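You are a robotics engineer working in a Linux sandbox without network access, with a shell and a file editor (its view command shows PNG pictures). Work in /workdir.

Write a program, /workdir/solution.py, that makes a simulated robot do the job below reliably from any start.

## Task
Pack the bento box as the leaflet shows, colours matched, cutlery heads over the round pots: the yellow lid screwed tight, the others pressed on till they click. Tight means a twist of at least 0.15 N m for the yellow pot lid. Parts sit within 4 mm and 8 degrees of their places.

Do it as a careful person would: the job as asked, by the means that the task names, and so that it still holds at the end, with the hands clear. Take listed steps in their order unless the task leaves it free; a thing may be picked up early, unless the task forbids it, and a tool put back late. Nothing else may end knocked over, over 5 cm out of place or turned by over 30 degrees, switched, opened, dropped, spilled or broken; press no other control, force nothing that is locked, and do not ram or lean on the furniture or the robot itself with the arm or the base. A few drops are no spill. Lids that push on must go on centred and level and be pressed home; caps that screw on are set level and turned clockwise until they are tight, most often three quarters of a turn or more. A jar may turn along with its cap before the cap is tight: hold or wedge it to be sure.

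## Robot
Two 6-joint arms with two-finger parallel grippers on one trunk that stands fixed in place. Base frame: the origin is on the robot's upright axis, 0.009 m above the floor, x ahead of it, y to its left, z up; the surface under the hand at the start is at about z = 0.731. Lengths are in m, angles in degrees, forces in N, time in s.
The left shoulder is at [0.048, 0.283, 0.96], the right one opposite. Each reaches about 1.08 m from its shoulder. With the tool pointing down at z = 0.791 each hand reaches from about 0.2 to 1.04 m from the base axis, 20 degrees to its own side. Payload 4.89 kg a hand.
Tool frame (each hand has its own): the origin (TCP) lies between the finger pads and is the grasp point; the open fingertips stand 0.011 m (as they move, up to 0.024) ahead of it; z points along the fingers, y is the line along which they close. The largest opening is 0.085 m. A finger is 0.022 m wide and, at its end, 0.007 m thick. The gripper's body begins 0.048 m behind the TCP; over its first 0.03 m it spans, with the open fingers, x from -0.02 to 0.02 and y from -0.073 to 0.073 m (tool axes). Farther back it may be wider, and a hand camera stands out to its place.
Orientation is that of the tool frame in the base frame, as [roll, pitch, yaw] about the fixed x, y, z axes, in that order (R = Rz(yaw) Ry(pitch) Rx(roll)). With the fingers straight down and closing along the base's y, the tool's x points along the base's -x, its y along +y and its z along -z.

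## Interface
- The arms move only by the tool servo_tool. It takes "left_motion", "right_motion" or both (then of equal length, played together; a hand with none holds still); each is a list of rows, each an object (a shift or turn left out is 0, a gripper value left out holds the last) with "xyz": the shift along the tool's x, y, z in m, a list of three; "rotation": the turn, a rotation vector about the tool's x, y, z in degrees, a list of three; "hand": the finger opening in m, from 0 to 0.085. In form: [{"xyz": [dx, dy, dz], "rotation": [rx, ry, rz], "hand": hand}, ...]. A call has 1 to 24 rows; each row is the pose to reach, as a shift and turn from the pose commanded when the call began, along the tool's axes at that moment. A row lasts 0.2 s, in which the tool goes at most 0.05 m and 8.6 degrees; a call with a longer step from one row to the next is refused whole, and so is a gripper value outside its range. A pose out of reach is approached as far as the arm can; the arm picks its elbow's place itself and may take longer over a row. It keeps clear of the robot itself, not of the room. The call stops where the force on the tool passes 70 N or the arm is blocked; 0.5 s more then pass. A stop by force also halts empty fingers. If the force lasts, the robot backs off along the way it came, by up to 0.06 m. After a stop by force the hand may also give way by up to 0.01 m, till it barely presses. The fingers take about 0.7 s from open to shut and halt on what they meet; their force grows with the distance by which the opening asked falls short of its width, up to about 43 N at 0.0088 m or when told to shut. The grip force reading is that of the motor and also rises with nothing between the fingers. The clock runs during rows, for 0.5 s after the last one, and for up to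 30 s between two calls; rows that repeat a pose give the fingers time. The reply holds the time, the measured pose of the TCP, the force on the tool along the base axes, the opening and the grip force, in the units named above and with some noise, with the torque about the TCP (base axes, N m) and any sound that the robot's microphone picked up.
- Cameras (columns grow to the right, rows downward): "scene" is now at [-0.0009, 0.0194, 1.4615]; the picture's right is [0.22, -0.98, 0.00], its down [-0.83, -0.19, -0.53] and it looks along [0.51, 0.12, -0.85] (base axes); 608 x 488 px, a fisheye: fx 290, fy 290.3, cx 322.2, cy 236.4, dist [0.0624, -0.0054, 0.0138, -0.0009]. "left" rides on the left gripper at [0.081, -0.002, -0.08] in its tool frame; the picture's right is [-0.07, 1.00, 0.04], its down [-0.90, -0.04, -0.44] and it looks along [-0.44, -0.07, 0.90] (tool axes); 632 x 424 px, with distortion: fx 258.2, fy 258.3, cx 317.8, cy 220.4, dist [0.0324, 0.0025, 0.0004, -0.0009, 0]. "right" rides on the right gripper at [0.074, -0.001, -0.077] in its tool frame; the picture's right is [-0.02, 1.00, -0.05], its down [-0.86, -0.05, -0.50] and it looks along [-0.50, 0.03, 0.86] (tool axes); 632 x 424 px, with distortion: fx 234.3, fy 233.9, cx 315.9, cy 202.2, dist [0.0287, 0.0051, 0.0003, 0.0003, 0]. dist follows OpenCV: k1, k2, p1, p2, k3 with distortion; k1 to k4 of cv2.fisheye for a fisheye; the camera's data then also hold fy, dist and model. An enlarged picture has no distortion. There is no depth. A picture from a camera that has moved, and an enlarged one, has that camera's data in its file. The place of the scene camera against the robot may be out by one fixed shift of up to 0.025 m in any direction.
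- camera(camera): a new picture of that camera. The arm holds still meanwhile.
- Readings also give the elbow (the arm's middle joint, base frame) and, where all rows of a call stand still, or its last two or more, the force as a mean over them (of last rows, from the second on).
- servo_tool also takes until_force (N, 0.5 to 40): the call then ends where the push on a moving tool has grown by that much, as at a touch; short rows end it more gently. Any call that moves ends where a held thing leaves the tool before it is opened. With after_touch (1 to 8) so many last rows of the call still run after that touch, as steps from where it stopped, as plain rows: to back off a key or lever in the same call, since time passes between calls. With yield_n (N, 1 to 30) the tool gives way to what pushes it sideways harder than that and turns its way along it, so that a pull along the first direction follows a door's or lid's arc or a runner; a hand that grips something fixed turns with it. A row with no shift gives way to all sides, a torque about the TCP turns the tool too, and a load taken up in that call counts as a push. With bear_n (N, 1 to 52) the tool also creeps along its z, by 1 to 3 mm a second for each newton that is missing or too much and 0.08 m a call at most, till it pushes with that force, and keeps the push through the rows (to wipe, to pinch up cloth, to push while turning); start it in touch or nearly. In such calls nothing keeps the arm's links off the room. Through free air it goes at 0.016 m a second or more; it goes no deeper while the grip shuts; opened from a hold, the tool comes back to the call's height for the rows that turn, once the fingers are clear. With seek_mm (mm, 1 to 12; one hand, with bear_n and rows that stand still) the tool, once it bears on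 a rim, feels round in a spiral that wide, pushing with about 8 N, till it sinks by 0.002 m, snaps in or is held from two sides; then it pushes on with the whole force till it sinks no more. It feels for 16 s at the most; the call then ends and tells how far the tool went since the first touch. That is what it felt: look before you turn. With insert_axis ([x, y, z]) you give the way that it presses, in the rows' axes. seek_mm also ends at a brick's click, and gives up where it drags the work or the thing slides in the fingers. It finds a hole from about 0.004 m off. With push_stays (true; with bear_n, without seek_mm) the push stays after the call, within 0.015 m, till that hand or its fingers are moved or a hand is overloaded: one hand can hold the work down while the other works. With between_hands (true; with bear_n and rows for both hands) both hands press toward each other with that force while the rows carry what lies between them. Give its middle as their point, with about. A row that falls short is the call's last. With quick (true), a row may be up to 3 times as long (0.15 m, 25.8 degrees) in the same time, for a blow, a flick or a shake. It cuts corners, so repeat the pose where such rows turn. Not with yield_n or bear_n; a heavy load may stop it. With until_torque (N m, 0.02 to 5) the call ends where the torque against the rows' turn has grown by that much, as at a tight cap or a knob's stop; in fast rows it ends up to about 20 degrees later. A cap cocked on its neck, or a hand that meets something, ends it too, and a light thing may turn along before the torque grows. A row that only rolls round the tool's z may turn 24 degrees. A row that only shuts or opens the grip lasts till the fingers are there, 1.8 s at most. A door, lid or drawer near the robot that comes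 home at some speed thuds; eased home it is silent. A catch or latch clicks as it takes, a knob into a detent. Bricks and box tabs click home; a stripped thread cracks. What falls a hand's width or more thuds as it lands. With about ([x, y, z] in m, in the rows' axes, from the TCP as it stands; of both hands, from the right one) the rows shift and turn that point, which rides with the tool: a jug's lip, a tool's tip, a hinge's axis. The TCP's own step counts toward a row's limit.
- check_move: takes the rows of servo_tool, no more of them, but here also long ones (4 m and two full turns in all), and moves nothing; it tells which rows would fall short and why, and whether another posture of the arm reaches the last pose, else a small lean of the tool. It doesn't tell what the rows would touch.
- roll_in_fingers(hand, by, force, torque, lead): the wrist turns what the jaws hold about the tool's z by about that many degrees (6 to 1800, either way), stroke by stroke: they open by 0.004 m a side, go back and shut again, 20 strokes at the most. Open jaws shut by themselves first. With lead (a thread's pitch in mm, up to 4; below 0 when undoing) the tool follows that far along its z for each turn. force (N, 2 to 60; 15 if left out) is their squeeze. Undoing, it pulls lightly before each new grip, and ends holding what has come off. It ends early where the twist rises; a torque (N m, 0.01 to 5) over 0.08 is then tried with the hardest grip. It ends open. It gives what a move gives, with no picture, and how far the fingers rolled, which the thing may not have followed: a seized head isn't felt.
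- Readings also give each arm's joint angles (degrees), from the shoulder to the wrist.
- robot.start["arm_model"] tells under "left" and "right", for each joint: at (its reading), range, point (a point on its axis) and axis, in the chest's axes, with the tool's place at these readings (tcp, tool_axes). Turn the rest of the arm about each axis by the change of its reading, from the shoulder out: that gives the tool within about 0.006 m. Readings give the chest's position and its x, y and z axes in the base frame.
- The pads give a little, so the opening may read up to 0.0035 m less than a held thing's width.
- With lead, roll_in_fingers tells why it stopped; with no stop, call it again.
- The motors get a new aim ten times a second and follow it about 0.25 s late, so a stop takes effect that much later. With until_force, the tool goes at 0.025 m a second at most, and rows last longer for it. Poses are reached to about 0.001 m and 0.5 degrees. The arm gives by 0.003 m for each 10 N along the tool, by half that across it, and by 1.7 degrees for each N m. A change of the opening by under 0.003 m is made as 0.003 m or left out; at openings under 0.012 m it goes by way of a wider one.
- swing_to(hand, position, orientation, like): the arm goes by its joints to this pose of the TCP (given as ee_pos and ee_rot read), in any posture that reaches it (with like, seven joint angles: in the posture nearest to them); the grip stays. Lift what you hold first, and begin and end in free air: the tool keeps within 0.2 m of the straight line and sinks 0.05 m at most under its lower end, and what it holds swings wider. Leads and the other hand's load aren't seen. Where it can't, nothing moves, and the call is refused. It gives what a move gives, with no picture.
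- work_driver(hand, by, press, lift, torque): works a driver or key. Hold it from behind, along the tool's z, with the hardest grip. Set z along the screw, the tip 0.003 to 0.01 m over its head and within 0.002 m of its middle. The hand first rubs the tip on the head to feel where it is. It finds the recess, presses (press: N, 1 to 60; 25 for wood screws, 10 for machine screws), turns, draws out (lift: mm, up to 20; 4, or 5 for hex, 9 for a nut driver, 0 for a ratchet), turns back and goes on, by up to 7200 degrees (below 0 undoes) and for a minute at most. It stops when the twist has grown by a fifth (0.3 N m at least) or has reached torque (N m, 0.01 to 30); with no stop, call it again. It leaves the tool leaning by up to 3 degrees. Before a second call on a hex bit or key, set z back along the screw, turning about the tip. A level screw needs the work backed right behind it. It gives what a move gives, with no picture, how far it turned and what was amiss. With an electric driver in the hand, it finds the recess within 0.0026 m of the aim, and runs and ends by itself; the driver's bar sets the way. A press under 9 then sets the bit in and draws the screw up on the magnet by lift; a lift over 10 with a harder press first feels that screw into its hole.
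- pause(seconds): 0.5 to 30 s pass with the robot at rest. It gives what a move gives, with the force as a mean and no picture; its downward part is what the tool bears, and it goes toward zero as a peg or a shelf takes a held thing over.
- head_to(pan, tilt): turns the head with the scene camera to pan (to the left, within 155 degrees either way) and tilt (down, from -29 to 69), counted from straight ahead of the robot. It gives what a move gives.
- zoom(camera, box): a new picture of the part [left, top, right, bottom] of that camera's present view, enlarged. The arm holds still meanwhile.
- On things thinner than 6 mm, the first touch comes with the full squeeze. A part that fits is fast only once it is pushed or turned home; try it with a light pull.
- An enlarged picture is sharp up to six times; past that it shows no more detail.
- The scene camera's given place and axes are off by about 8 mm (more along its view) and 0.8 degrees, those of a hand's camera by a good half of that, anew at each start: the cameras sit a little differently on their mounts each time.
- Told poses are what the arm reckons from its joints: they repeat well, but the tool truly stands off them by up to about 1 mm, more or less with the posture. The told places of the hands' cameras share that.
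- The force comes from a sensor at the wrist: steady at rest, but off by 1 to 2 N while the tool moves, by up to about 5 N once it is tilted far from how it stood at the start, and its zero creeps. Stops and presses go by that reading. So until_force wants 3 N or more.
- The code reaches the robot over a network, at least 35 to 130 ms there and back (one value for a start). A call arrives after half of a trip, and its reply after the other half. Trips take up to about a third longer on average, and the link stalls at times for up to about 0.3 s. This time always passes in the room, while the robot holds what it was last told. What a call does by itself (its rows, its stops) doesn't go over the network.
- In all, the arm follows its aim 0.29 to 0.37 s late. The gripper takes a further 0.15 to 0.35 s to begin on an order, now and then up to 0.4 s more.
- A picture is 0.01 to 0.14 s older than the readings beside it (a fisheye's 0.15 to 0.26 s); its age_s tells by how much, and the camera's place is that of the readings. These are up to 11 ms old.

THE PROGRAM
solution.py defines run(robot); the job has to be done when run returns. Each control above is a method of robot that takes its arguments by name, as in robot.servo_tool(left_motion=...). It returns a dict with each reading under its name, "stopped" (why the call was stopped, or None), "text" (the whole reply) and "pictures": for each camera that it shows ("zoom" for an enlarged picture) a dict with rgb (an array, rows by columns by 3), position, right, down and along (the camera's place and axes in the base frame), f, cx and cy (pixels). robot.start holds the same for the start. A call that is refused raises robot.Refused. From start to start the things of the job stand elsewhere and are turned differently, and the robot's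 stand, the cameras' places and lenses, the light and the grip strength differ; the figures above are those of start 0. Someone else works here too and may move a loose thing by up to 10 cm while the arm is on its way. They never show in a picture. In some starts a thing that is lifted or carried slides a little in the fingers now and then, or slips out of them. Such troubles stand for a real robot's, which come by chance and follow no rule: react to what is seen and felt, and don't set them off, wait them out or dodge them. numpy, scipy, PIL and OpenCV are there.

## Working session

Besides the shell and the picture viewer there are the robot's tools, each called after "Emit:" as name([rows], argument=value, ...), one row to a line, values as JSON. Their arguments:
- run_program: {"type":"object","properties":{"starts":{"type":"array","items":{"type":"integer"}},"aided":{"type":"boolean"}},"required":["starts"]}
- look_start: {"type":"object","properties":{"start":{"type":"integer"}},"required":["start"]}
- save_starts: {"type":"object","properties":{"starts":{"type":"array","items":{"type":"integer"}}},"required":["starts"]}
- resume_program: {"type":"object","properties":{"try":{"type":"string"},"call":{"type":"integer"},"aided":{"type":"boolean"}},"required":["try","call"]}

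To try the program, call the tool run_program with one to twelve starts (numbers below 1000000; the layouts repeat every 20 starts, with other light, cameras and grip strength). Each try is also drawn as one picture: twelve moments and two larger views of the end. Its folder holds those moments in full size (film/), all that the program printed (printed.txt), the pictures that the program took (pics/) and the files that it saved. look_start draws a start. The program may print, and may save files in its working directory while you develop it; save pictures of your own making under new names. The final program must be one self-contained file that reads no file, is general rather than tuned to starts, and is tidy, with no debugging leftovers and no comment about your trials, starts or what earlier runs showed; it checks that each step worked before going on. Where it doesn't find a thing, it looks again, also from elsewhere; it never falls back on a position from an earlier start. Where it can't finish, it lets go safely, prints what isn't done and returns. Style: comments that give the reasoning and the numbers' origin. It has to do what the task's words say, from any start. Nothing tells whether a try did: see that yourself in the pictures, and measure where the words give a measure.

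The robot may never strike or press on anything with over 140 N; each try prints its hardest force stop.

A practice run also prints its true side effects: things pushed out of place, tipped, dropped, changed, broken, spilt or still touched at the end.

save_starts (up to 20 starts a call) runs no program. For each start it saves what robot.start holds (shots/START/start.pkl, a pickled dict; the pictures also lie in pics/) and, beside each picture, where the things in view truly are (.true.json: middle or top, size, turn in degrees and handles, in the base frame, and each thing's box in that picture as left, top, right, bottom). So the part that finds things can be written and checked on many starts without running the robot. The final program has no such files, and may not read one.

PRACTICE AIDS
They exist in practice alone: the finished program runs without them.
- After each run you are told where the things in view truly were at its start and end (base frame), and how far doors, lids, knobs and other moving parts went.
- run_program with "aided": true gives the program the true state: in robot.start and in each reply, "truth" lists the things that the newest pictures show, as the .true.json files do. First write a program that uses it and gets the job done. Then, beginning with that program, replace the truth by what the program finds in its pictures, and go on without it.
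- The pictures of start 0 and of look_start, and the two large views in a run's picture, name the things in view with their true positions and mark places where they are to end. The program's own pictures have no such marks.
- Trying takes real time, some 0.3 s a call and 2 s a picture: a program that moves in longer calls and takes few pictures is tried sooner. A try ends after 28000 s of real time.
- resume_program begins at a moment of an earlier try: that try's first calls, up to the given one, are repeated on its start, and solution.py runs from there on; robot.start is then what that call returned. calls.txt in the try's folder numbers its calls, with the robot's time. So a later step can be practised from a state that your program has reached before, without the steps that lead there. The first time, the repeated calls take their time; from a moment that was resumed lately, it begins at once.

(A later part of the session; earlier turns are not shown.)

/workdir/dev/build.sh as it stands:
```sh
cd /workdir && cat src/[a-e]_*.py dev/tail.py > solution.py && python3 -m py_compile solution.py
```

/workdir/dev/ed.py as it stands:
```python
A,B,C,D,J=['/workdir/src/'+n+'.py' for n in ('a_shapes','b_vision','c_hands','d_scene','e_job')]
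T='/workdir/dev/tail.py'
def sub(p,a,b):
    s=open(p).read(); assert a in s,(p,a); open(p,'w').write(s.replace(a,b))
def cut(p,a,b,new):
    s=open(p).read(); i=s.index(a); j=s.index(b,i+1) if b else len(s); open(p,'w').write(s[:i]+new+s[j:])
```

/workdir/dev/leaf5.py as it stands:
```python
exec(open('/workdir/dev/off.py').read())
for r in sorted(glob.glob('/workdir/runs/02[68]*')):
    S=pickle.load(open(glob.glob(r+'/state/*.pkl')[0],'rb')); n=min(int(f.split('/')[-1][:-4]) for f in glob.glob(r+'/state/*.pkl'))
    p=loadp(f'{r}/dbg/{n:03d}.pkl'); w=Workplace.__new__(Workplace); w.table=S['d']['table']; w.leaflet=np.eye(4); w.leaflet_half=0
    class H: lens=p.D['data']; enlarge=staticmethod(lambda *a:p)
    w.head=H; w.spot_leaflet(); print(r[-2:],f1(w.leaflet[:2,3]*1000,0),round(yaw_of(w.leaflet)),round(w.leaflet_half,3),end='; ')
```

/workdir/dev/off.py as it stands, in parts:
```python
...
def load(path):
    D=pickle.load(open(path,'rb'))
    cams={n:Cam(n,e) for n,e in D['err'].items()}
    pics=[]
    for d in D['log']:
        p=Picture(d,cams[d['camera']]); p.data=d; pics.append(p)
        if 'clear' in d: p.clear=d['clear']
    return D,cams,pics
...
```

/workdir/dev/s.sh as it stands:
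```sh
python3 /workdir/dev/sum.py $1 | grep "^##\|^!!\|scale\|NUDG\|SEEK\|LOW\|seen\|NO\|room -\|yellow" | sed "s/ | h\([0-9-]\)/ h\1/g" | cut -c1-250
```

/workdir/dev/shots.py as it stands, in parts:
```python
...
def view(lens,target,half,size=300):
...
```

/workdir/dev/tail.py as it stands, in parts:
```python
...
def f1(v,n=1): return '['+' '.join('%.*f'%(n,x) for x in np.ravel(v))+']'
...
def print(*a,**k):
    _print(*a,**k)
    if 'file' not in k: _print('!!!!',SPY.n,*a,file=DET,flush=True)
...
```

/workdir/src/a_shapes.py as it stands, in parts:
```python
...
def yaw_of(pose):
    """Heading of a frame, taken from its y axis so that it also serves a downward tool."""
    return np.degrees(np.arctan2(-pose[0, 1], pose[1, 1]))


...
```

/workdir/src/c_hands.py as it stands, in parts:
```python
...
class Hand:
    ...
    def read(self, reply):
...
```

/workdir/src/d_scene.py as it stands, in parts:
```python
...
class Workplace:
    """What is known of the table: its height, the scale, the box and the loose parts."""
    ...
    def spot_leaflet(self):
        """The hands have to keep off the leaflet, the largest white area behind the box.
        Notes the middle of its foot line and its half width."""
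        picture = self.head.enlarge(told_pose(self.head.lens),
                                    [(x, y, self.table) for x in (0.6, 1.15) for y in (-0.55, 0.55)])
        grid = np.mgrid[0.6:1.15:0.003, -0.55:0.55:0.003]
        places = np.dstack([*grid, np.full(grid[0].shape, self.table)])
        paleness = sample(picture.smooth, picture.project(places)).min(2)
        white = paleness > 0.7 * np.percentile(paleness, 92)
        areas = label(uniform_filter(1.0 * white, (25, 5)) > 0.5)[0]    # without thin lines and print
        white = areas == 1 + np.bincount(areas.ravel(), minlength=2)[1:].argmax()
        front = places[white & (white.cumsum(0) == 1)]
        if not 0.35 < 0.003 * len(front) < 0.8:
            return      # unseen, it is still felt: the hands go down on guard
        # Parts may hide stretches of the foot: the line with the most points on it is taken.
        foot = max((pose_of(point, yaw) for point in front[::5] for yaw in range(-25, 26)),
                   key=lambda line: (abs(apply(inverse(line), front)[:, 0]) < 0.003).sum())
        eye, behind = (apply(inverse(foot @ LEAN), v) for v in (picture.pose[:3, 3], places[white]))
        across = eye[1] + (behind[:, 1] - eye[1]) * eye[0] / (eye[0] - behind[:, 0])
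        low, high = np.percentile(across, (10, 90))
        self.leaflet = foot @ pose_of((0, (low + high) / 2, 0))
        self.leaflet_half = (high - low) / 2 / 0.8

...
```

View /workdir/tmp/a.png

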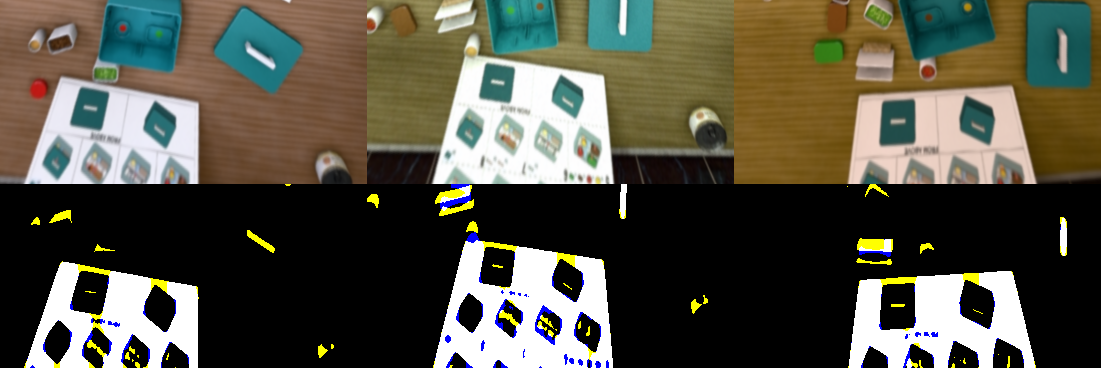

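```bash
cd /workdir && python3 - <<'E'
exec(open('/workdir/dev/ed.py').read())
sub(D,"label(uniform_filter(1.0 * white, (25, 5)) > 0.5)[0]    # without thin lines and print","label(uniform_filter(1.0 * white, 5) > 0.5)[0]      # across its ruled lines")
E
python3 dev/leaf5.py; cat > dev/leaf6.py <<'E'
exec(open('/workdir/dev/shots.py').read().split("if __name__")[0])
out={}
for n in sorted(map(int,os.listdir('/workdir/shots'))):
    L=pickle.load(open(f'/workdir/shots/{n}/start.pkl','rb'))['pictures']['scene']; p=view(L,(0.85,0,0.735),0.7,600)
    w=Workplace.__new__(Workplace); w.table=0.738; w.leaflet=np.eye(4); w.leaflet_half=0
    class H: lens=L; enlarge=staticmethod(lambda *a:p)
    w.head=H; w.spot_leaflet(); out.setdefault(n%20,[]).append('%s %d %d'%(f1(w.leaflet[:2,3]*1000,0),yaw_of(w.leaflet),1000*w.leaflet_half))
print()
for k,v in out.items(): print(k,*v)
E
python3 dev/leaf6.py; sh dev/build.sh
```

```text
21 [742 -150] 9 0.216; 22 [923 61] -4 0.227; 23 [795 -54] -9 0.221; 25 [733 -23] -5 0.231; 26 [811 -95] -9 0.205; 49 [868 -169] -11 0.226; 40 [798 15] -4 0.225; 42 [921 63] -2 0.226; 43 [799 -53] -9 0.224; 44 [874 55] 4 0.248; 47 [739 82] 2 0.242; 48 [892 -29] -5 0.224; 
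0 [833 20] -3 233 [806 -3] -5 208 [788 -26] -4 202 [803 8] -5 213 [806 39] -4 221
1 [774 -147] 9 215 [785 -157] 9 219 [782 -158] 9 215 [800 -162] 10 221 [803 -172] 10 211
2 [916 66] -1 202 [889 10] -1 169 [0 0] 0 0 [916 -2] -1 151 [909 56] 0 223
3 [782 -91] -9 186 [821 -111] -10 176 [775 -99] -9 190 [835 -52] -9 224 [813 -44] -8 221
4 [921 53] 4 256 [891 30] 4 246 [881 50] 5 253 [919 74] 3 253 [888 45] 6 248
5 [763 -41] -5 231 [752 -56] -6 236 [702 -8] -6 215 [740 -11] -5 231 [720 6] -5 219
6 [842 -118] -10 215 [804 -57] -9 197 [803 -64] -8 175 [791 -86] -8 201 [816 -85] -9 200
7 [769 95] 1 247 [748 76] 3 237 [754 38] 4 236 [760 60] 4 234 [771 84] 3 229
8 [917 -51] -5 214 [897 -51] -5 216 [874 -28] -6 203 [896 -36] -7 208 [878 -73] -7 173
9 [833 -166] -9 220 [897 -164] -10 228 [870 -222] -10 194 [872 -146] -11 228 [906 -151] -9 223
```

Emit:
run_program(starts=[44,67,102,122,69,103], aided=true)

```text
start 44: the program ran to its end; ended at 239 s after 111 calls; force stops 0; side effects: none; picture: runs/031_start44/film.png
truly, at the start (base frame, m): bento box middle [0.589, 0.079, 0.783], turned 105.0 degrees; ice pack middle [0.451, 0.013, 0.768], turned 21.0 degrees; divider middle [0.74, -0.12, 0.774], turned 88.0 degrees; divider middle [0.777, -0.121, 0.774], turned 88.0 degrees; lettuce tub middle [0.615, -0.111, 0.765], turned 60.0 degrees; mince tub middle [0.542, -0.211, 0.765], turned -15.0 degrees; salsa pot middle [0.768, 0.03, 0.765], turned 77.0 degrees; dressing pot middle [0.556, -0.428, 0.765], turned 49.0 degrees; travel fork middle [0.386, 0.455, 0.751], turned -84.0 degrees; travel spoon middle [0.399, 0.23, 0.751], turned 101.0 degrees; cutlery rest middle [0.529, 0.363, 0.753], turned -99.0 degrees; green tub lid middle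 [0.746, -0.262, 0.752], turned -85.0 degrees; brown tub lid middle [0.646, -0.238, 0.752], turned 178.0 degrees; red pot lid middle [0.527, -0.342, 0.752], turned 41.0 degrees; yellow pot lid middle [0.467, -0.116, 0.752], turned 91.0 degrees; bento lid middle [0.717, 0.413, 0.764], turned -1.0 degrees
truly, at the end (base frame, m): bento box middle [0.589, 0.079, 0.783], turned 105.0 degrees; ice pack middle [0.59, 0.079, 0.773], turned 105.0 degrees; divider middle [0.74, -0.12, 0.774], turned 88.0 degrees; divider middle [0.777, -0.121, 0.774], turned 88.0 degrees; lettuce tub middle [0.615, -0.111, 0.765], turned 60.0 degrees; mince tub middle [0.542, -0.211, 0.765], turned -15.0 degrees; salsa pot middle [0.768, 0.03, 0.765], turned 77.0 degrees; travel fork middle [0.386, 0.455, 0.751], turned -84.0 degrees; travel spoon middle [0.399, 0.23, 0.751], turned 101.0 degrees; cutlery rest middle [0.529, 0.363, 0.753], turned -99.0 degrees; green tub lid middle [0.746, -0.262, 0.752], turned -85.0 degrees; brown tub lid middle [0.646, -0.238, 0.752], turned 178.0 degrees; red pot lid middle [0.527, -0.342, 0.752], turned 41.0 degrees; yellow pot lid middle [0.467, -0.116, 0.752], turned 91.0 degrees; bento lid middle [0.717, 0.413, 0.764], turned -1.0 degrees; divider rack middle [0.758, -0.121, 0.755], turned -92.0 degrees
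the divider is not where it was seen; trying again
the divider is not where it was seen; trying again
the divider is not where it was seen; trying again
gave up: the fingers did not get round the divider
left: [['divider', 'divider'], ['lettuce tub', 'mince tub', 'salsa pot', 'dressing pot'], ['green lid', 'brown lid', 'red lid', 'yellow lid'], ['cutlery rest'], ['spoon', 'fork'], ['box lid']] calls 111 cpu 50

start 67: the program ran to its end; ended at 525 s after 252 calls; force stops 0; side effects: none; picture: runs/031_start67/film.png
truly, at the start (base frame, m): bento box middle [0.543, 0.033, 0.785], turned 168.0 degrees; ice pack middle [0.355, 0.044, 0.77], turned 168.0 degrees; divider middle [0.352, -0.171, 0.776], turned -39.0 degrees; divider middle [0.329, -0.199, 0.776], turned -39.0 degrees; lettuce tub middle [0.55, -0.16, 0.767], turned 96.0 degrees; mince tub middle [0.717, -0.189, 0.767], turned -68.0 degrees; salsa pot middle [0.339, -0.429, 0.767], turned 164.0 degrees; dressing pot middle [0.43, -0.31, 0.767], turned -25.0 degrees; travel fork middle [0.343, 0.447, 0.753], turned -92.0 degrees; travel spoon middle [0.345, 0.263, 0.753], turned -104.0 degrees; cutlery rest middle [0.44, 0.3, 0.755], turned -91.0 degrees; green tub lid middle [0.53, -0.308, 0.754], turned 78.0 degrees; brown tub lid middle [0.454, -0.16, 0.754], turned -10.0 degrees; red pot lid middle [0.629, -0.287, 0.754], turned -143.0 degrees; yellow pot lid middle [0.619, -0.413, 0.754], turned 4.0 degrees; bento lid middle [0.588, 0.308, 0.766], turned -98.0 degrees
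truly, at the end (base frame, m): bento box middle [0.552, 0.037, 0.785], turned 168.0 degrees; ice pack middle [0.356, 0.043, 0.77], turned 168.0 degrees; divider middle [0.352, -0.171, 0.776], turned -39.0 degrees; divider middle [0.329, -0.199, 0.776], turned -39.0 degrees; lettuce tub middle [0.55, -0.16, 0.767], turned 96.0 degrees; mince tub middle [0.717, -0.189, 0.767], turned -68.0 degrees; salsa pot middle [0.339, -0.429, 0.767], turned 164.0 degrees; dressing pot middle [0.43, -0.31, 0.767], turned -25.0 degrees; travel fork middle [0.343, 0.447, 0.753], turned -92.0 degrees; travel spoon middle [0.345, 0.263, 0.753], turned -104.0 degrees; cutlery rest middle [0.44, 0.3, 0.755], turned -91.0 degrees; green tub lid middle [0.53, -0.308, 0.754], turned 78.0 degrees; brown tub lid middle [0.454, -0.16, 0.754], turned -10.0 degrees; red pot lid middle [0.629, -0.287, 0.754], turned -143.0 degrees; yellow pot lid middle [0.619, -0.413, 0.754], turned 4.0 degrees; bento lid middle [0.588, 0.308, 0.766], turned -98.0 degrees
the ice pack does not go in; trying again
the ice pack does not go in; trying again
the ice pack does not go in; trying again
gave up: the ice pack does not go in
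left: [['ice pack'], ['divider', 'divider'], ['lettuce tub', 'mince tub', 'salsa pot', 'dressing pot'], ['green lid', 'brown lid', 'red lid', 'yellow lid'], ['cutlery rest'], ['spoon', 'fork'], ['box lid']] calls 252 cpu 27

start 102: the program ran to its end; ended at 1013 s after 582 calls; force stops 0; side effects: none; picture: runs/031_start102/film.png
truly, at the start (base frame, m): bento box middle [0.68, 0.01, 0.769], turned -95.0 degrees; ice pack middle [0.539, 0.074, 0.754], turned 163.0 degrees; divider middle [0.487, -0.132, 0.759], turned -4.0 degrees; divider middle [0.496, -0.171, 0.759], turned -4.0 degrees; lettuce tub middle [0.61, -0.198, 0.751], turned 62.0 degrees; mince tub middle [0.81, -0.157, 0.751], turned -109.0 degrees; salsa pot middle [0.734, -0.363, 0.751], turned 89.0 degrees; dressing pot middle [0.72, -0.185, 0.751], turned 103.0 degrees; travel fork middle [0.499, 0.46, 0.736], turned -86.0 degrees; travel spoon middle [0.469, 0.129, 0.736], turned -105.0 degrees; cutlery rest middle [0.569, 0.325, 0.738], turned -99.0 degrees; green tub lid middle [0.512, -0.42, 0.737], turned 51.0 degrees; brown tub lid middle [0.56, -0.298, 0.737], turned 176.0 degrees; red pot lid middle [0.805, -0.439, 0.737], turned 3.0 degrees; yellow pot lid middle [0.723, -0.526, 0.737], turned 158.0 degrees; bento lid middle [0.751, 0.329, 0.75], turned 180.0 degrees
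truly, at the end (base frame, m): bento box middle [0.705, 0.081, 0.769], turned -95.0 degrees; ice pack middle [0.704, 0.081, 0.758], turned 85.0 degrees; divider middle [0.712, 0.142, 0.758], turned 84.0 degrees; divider middle [0.699, 0.019, 0.758], turned 86.0 degrees; lettuce tub middle [0.757, 0.138, 0.755], turned 85.0 degrees; mince tub middle [0.666, 0.147, 0.755], turned -95.0 degrees; dressing pot middle [0.655, 0.023, 0.755], turned 93.0 degrees; travel fork middle [0.72, 0.079, 0.795], turned -95.0 degrees; travel spoon middle [0.691, 0.082, 0.795], turned -96.0 degrees; cutlery rest middle [0.706, 0.081, 0.789], turned -96.0 degrees; bento lid middle [0.705, 0.081, 0.818], turned -96.0 degrees; divider rack middle [0.497, -0.152, 0.74], turned 176.0 degrees
the views of the box do not agree; looking again
the lettuce tub slipped in the fingers; trying again
left: [] calls 582 cpu 24

start 122: the program ran to its end; ended at 941 s after 553 calls; force stops 0; side effects: none; picture: runs/031_start122/film.png
truly, at the start (base frame, m): bento box middle [0.68, 0.01, 0.769], turned -95.0 degrees; ice pack middle [0.539, 0.074, 0.754], turned 163.0 degrees; divider middle [0.487, -0.132, 0.759], turned -4.0 degrees; divider middle [0.496, -0.171, 0.759], turned -4.0 degrees; lettuce tub middle [0.61, -0.198, 0.751], turned 62.0 degrees; mince tub middle [0.81, -0.157, 0.751], turned -109.0 degrees; salsa pot middle [0.734, -0.363, 0.751], turned 88.0 degrees; dressing pot middle [0.72, -0.186, 0.751], turned 103.0 degrees; travel fork middle [0.5, 0.459, 0.736], turned -86.0 degrees; travel spoon middle [0.469, 0.129, 0.736], turned -105.0 degrees; cutlery rest middle [0.569, 0.324, 0.738], turned -99.0 degrees; green tub lid middle [0.512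, -0.42, 0.737], turned 51.0 degrees; brown tub lid middle [0.56, -0.298, 0.737], turned 176.0 degrees; red pot lid middle [0.805, -0.439, 0.737], turned 3.0 degrees; yellow pot lid middle [0.722, -0.526, 0.737], turned 158.0 degrees; bento lid middle [0.751, 0.328, 0.75], turned 180.0 degrees
truly, at the end (base frame, m): bento box middle [0.68, 0.012, 0.769], turned -95.0 degrees; ice pack middle [0.679, 0.012, 0.758], turned 86.0 degrees; divider middle [0.686, 0.074, 0.758], turned 85.0 degrees; divider middle [0.674, -0.05, 0.758], turned 86.0 degrees; lettuce tub middle [0.731, 0.07, 0.755], turned 85.0 degrees; mince tub middle [0.641, 0.078, 0.755], turned -95.0 degrees; salsa pot middle [0.721, -0.054, 0.755], turned 84.0 degrees; dressing pot middle [0.63, -0.046, 0.755], turned 92.0 degrees; travel fork middle [0.696, 0.01, 0.795], turned -95.0 degrees; travel spoon middle [0.667, 0.013, 0.795], turned -95.0 degrees; cutlery rest middle [0.681, 0.011, 0.789], turned -95.0 degrees; brown tub lid middle [0.641, 0.078, 0.773], turned -95.0 degrees; red pot lid middle [0.721, -0.054, 0.773], turned -1.0 degrees; bento lid middle [0.68, 0.012, 0.818], turned -95.0 degrees; divider rack middle [0.497, -0.152, 0.74], turned 176.0 degrees
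the mince tub is no longer where it was seen; trying again
the spoon is no longer where it was seen; trying again
left: [] calls 553 cpu 36

start 69: the program ran to its end; ended at 1042 s after 584 calls; force stops 0; side effects: none; picture: runs/031_start69/film.png
truly, at the start (base frame, m): bento box middle [0.649, -0.123, 0.771], turned -98.0 degrees; ice pack middle [0.48, 0.03, 0.758], turned -161.0 degrees; divider middle [0.463, -0.553, 0.763], turned -74.0 degrees; divider middle [0.431, -0.562, 0.763], turned -74.0 degrees; lettuce tub middle [0.784, -0.225, 0.755], turned -91.0 degrees; mince tub middle [0.699, -0.356, 0.755], turned -72.0 degrees; salsa pot middle [0.442, -0.354, 0.755], turned -75.0 degrees; dressing pot middle [0.705, -0.429, 0.755], turned 114.0 degrees; travel fork middle [0.459, -0.161, 0.742], turned -115.0 degrees; travel spoon middle [0.478, 0.338, 0.742], turned -81.0 degrees; cutlery rest middle [0.53, 0.232, 0.744], turned -116.0 degrees; green tub lid middle [0.519, -0.319, 0.743], turned 10.0 degrees; brown tub lid middle [0.541, -0.406, 0.743], turned -79.0 degrees; red pot lid middle [0.863, -0.432, 0.743], turned -157.0 degrees; yellow pot lid middle [0.593, -0.595, 0.743], turned -141.0 degrees; bento lid middle [0.736, 0.219, 0.754], turned -123.0 degrees
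truly, at the end (base frame, m): bento box middle [0.652, -0.121, 0.771], turned -98.0 degrees; ice pack middle [0.653, -0.12, 0.762], turned -98.0 degrees; divider middle [0.66, -0.067, 0.762], turned 82.0 degrees; divider middle [0.645, -0.173, 0.762], turned 81.0 degrees; lettuce tub middle [0.699, -0.072, 0.759], turned -98.0 degrees; mince tub middle [0.62, -0.061, 0.759], turned 82.0 degrees; salsa pot middle [0.683, -0.181, 0.759], turned -83.0 degrees; dressing pot middle [0.606, -0.169, 0.759], turned 50.0 degrees; travel fork middle [0.665, -0.123, 0.794], turned -98.0 degrees; travel spoon middle [0.639, -0.119, 0.794], turned -99.0 degrees; cutlery rest middle [0.652, -0.121, 0.789], turned -98.0 degrees; green tub lid middle [0.699, -0.072, 0.774], turned 82.0 degrees; brown tub lid middle [0.62, -0.061, 0.774], turned 81.0 degrees; red pot lid middle [0.683, -0.181, 0.774], turned 150.0 degrees; yellow pot lid middle [0.606, -0.169, 0.775], turned -68.0 degrees; bento lid middle [0.652, -0.121, 0.814], turned -98.0 degrees
the yellow lid slipped in the fingers; trying again
the brown lid is no longer where it was seen; trying again
left: [] calls 584 cpu 48

start 103: the program ran to its end; ended at 222 s after 124 calls; force stops 0; side effects: bento leaflet is still touched; picture: runs/031_start103/film.png
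truly, at the start (base frame, m): bento box middle [0.553, -0.025, 0.781], turned -167.0 degrees; ice pack middle [0.385, -0.187, 0.767], turned 164.0 degrees; divider middle [0.602, -0.279, 0.772], turned 105.0 degrees; divider middle [0.638, -0.269, 0.772], turned 105.0 degrees; lettuce tub middle [0.511, -0.275, 0.764], turned -92.0 degrees; mince tub middle [0.385, -0.336, 0.764], turned 157.0 degrees; salsa pot middle [0.643, -0.523, 0.764], turned 115.0 degrees; dressing pot middle [0.72, -0.229, 0.764], turned 30.0 degrees; travel fork middle [0.361, 0.277, 0.749], turned -103.0 degrees; travel spoon middle [0.338, 0.089, 0.749], turned -96.0 degrees; cutlery rest middle [0.425, 0.239, 0.751], turned -100.0 degrees; green tub lid middle [0.376, -0.476, 0.75], turned 119.0 degrees; brown tub lid middle [0.66, -0.441, 0.75], turned 24.0 degrees; red pot lid middle [0.469, -0.536, 0.75], turned 130.0 degrees; yellow pot lid middle [0.463, -0.609, 0.75], turned -99.0 degrees; bento lid middle [0.618, 0.205, 0.763], turned 178.0 degrees
truly, at the end (base frame, m): bento box middle [0.553, -0.025, 0.781], turned -167.0 degrees; ice pack middle [0.552, -0.026, 0.771], turned 13.0 degrees; divider middle [0.602, -0.279, 0.772], turned 105.0 degrees; divider middle [0.638, -0.269, 0.772], turned 105.0 degrees; lettuce tub middle [0.511, -0.275, 0.764], turned -92.0 degrees; mince tub middle [0.385, -0.336, 0.764], turned 157.0 degrees; salsa pot middle [0.643, -0.523, 0.764], turned 115.0 degrees; dressing pot middle [0.72, -0.229, 0.764], turned 30.0 degrees; travel fork middle [0.361, 0.277, 0.749], turned -103.0 degrees; travel spoon middle [0.338, 0.089, 0.749], turned -96.0 degrees; cutlery rest middle [0.425, 0.239, 0.751], turned -100.0 degrees; brown tub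 lid middle [0.66, -0.441, 0.75], turned 24.0 degrees; yellow pot lid middle [0.463, -0.609, 0.75], turned -99.0 degrees; bento lid middle [0.618, 0.205, 0.763], turned 178.0 degrees; leaflet middle [0.937, -0.117, 0.894], turned -73.0 degrees; divider rack middle [0.62, -0.274, 0.753], turned -75.0 degrees
the divider is not where it was seen; trying again
the divider does not lie still; trying again
the divider does not lie still; trying again
gave up: the divider does not lie still
left: [['divider', 'divider'], ['lettuce tub', 'mince tub', 'salsa pot', 'dressing pot'], ['green lid', 'brown lid', 'red lid', 'yellow lid'], ['cutlery rest'], ['spoon', 'fork'], ['box lid']] calls 124 cpu 25
```

```bash
cd /workdir && ls && wc -l src/*.py && cat dev/build.sh dev/final.sh && sh dev/s.sh 031
```

```text
__pycache__
dev
mont.py
pics
runs
shots
solution.py
src
start0
tmp
  339 src/a_shapes.py
  268 src/b_vision.py
  172 src/c_hands.py
  248 src/d_scene.py
  513 src/e_job.py
   15 src/f_run.py
 1555 total
cd /workdir && cat src/[a-e]_*.py dev/tail.py > solution.py && python3 -m py_compile solution.py
cd /workdir && cat src/[a-f]_*.py > solution.py && python3 -m py_compile solution.py
## 031_start102
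!!!! 25 the views of the box do not agree; looking again
scale 1.0566 table 0.7307  15
   80 ice pack room 11.0 | LOW 89 fit find_box box 0.68 | LOW 93 fit find_box box 0.68 | held 0.86/0.86 | [-0.3 0.1 0.2] | insp 0.68 -0.2 0.3
   141 divider room 30.0 | held 1.00/1.00 seen [0.0 0.1 1.5] tilt 0.2 true [-0.5 0.1 0.4] 0 | [-0.5 -0.2 0.9] | insp 1.00 0.4 -1.0
!!!! 230 the lettuce tub slipped in the fingers; trying again
   234 lettuce tub room 40.8 | held 0.92/0.92 seen [-0.1 0.1 -0.9] tilt 0.1 true [0.4 0.6 -2.5] 0 | [-0.5 0.2 0.8] | insp 0.89 0.3 -0.5
   290 yellow lid room 49.0 | held 1.00/1.00 | [0.5 -0.1 -5.1] h4.4 h3.3 h1.8 h0.9 h0.1 | T0.24ok | insp 1.00 1.9 0.5
   425 green lid room 135.5 | held 0.84/0.84 | [0.1 -0.3 -1.4] h1.3 | snap['30'] | LOW 454 fit find_box box 0.69 | insp 1.00 0.2 0.0
   465 cutlery rest room 7.5 | held 1.00/1.00 | [-0.5 -0.6 -0.3] | LOW 484 fit find_box box 0.68 | LOW 488 fit find_box box 0.69 | insp 0.92 -0.7 0.1
   522 fork room 88.3 | held 0.88/0.88 | [0.2 -0.2 -1.0] | LOW 544 fit find_box box 0.68 | LOW 548 fit find_box box 0.69 | insp 0.85 0.0 -0.2
!!!! 582 left: [] calls 582 cpu 24
## 031_start103
scale 1.0349 table 0.7432  15
!!!! 86 the divider is not where it was seen; trying again
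!!!! 97 the divider does not lie still; trying again
!!!! 109 the divider does not lie still; trying again
!!!! 122 gave up: the divider does not lie still
!!!! 124 left: [['divider', 'divider'], ['lettuce tub', 'mince tub', 'salsa pot', 'dressin
## 031_start122
scale 1.0569 table 0.7305  15
   56 ice pack room 7.9 | held 0.90/0.91 | [0.5 0.0 -0.4] | LOW 72 fit box_is_there box 0.00 | held 0.90/0.90 | [-0.1 0.0 0.3] | insp 0.53 -0.4 -0.2
   150 salsa pot room 75.2 | held 0.81/0.81 seen [-0.6 0.3 -0.2] tilt 0.2 true [-0.1 -0.0 -1.6] 0 | [-0.3 0.0 -0.3] | insp 1.00 -0.3 -0.0
   176 dressing pot room 7.8 | held 0.78/0.79 | [0.1 0.3 1.2] | LOW 190 fit box_is_there box 0.65 | insp 1.00 -0.6 0.0
   228 mince tub room 10.2 | LOW 231 fit take mince tub 0.10
!!!! 231 the mince tub is no longer where it was seen; trying again
   299 yellow lid room 128.4 | held 1.00/1.00 | [-0.2 0.3 -4.1] h4.5 h3.1 h2.2 h0.7 h0.2 | T0.24ok | insp 1.00 0.8 0.7
!!!! 462 the spoon is no longer where it was seen; trying again
!!!! 553 left: [] calls 553 cpu 36
## 031_start44
scale 1.0146 table 0.7461  15
   56 ice pack room 7.3 | held 0.86/0.86 seen [0.5 -0.0 0.0] tilt 0.3 true [-1.5 -0.3 -0.4] 0 | [0.2 -0.4 0.2] | insp 0.62 0.3 0.2
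!!!! 84 the divider is not where it was seen; trying again
!!!! 91 the divider is not where it was seen; trying again
!!!! 100 the divider is not where it was seen; trying again
   105 divider room -17.8 | LOW 108 fit take divider 0.53
!!!! 109 gave up: the fingers did not get round the divider
!!!! 111 left: [['divider', 'divider'], ['lettuce tub', 'mince tub', 'salsa pot', 'dressin
## 031_start67
scale 1.0155 table 0.7472  15
   56 ice pack room 16.9 | held 0.76/0.80 seen [0.9 1.4 5.4] tilt 0.3 true [0.2 0.6 -1.3] 0 | False off [0.1 -0.2 4.8] | held 0.85/0.85 seen [-0.4 0.2 0.0] tilt 0.3 true [-1.1 -1.6 -6.1] 0 | False off [0.0 0.1 5.3] | held 0.86/0.86 seen [0.6 -0.3 0.0
!!!! 100 the ice pack does not go in; trying again
   106 ice pack room 17.7 | held 0.78/0.81 seen [0.8 1.3 5.5] tilt 0.2 true [0.5 0.6 -1.0] 0 | False off [0.2 -0.1 4.9] | held 0.77/0.80 seen [-0.3 0.4 0.1] tilt 0.1 true [-1.0 -1.3 -6.5] 0 | False off [-0.4 0.2 4.9] | held 0.80/0.80 seen [-0.0 -0.4 
!!!! 150 the ice pack does not go in; trying again
   156 ice pack room 19.2 | held 0.78/0.82 seen [0.6 1.5 5.2] tilt 0.1 true [-0.3 0.3 -0.6] 0 | False off [-0.3 0.1 4.9] | held 0.80/0.80 seen [-0.0 -0.0 0.0] tilt 0.2 true [-0.5 -1.8 -5.9] 0 | False off [0.2 0.0 4.9] | held 0.84/0.84 seen [0.1 0.2 0
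!!!! 200 the ice pack does not go in; trying again
   206 ice pack room 20.2 | held 0.74/0.84 seen [0.7 1.3 5.4] tilt 0.2 true [0.1 -0.3 -1.2] 0 | False off [-0.1 0.0 5.3] | held 0.83/0.83 seen [-0.2 0.0 0.0] tilt 0.2 true [-0.5 -1.1 -6.1] 0 | False off [0.4 0.6 4.5] | held 0.83/0.83 seen [-0.0 0.1 0
!!!! 250 gave up: the ice pack does not go in
!!!! 252 left: [['ice pack'], ['divider', 'divider'], ['lettuce tub', 'mince tub', 'salsa 
## 031_start69
scale 0.9247 table 0.7374  15
   113 divider room 26.2 | held 1.00/1.00 | NUDGES 4 False off [0.2 -1.1 -38.3] | held 0.98/0.98 | [-0.3 -0.2 0.4] | insp 1.00 -0.2 -0.5
   260 yellow lid room 96.1
!!!! 272 the yellow lid slipped in the fingers; trying again
   315 brown lid room 77.7 | LOW 318 fit take brown lid 0.00
!!!! 318 the brown lid is no longer where it was seen; trying again
   325 yellow lid room 119.5 | held 1.00/1.00 | [-0.1 0.4 -4.9] h4.9 h3.7 h2.7 h1.5 h0.5 | T0.24ok | insp 1.00 1.0 0.3
   390 red lid room -1.8 | held 1.00/1.00 | NUDGES 2 [0.4 -0.6 -0.6] h1.3 | snap['30'] | insp 1.00 -0.7 -0.6
   525 spoon room 118.7 | held 0.54/0.85 seen [-0.2 0.4 6.9] tilt 0.1 true [-0.6 -0.4 2.3] 3 | NUDGES 1 [0.3 1.0 0.7] | insp 0.73 -0.2 0.1
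!!!! 584 left: [] calls 584 cpu 48
```

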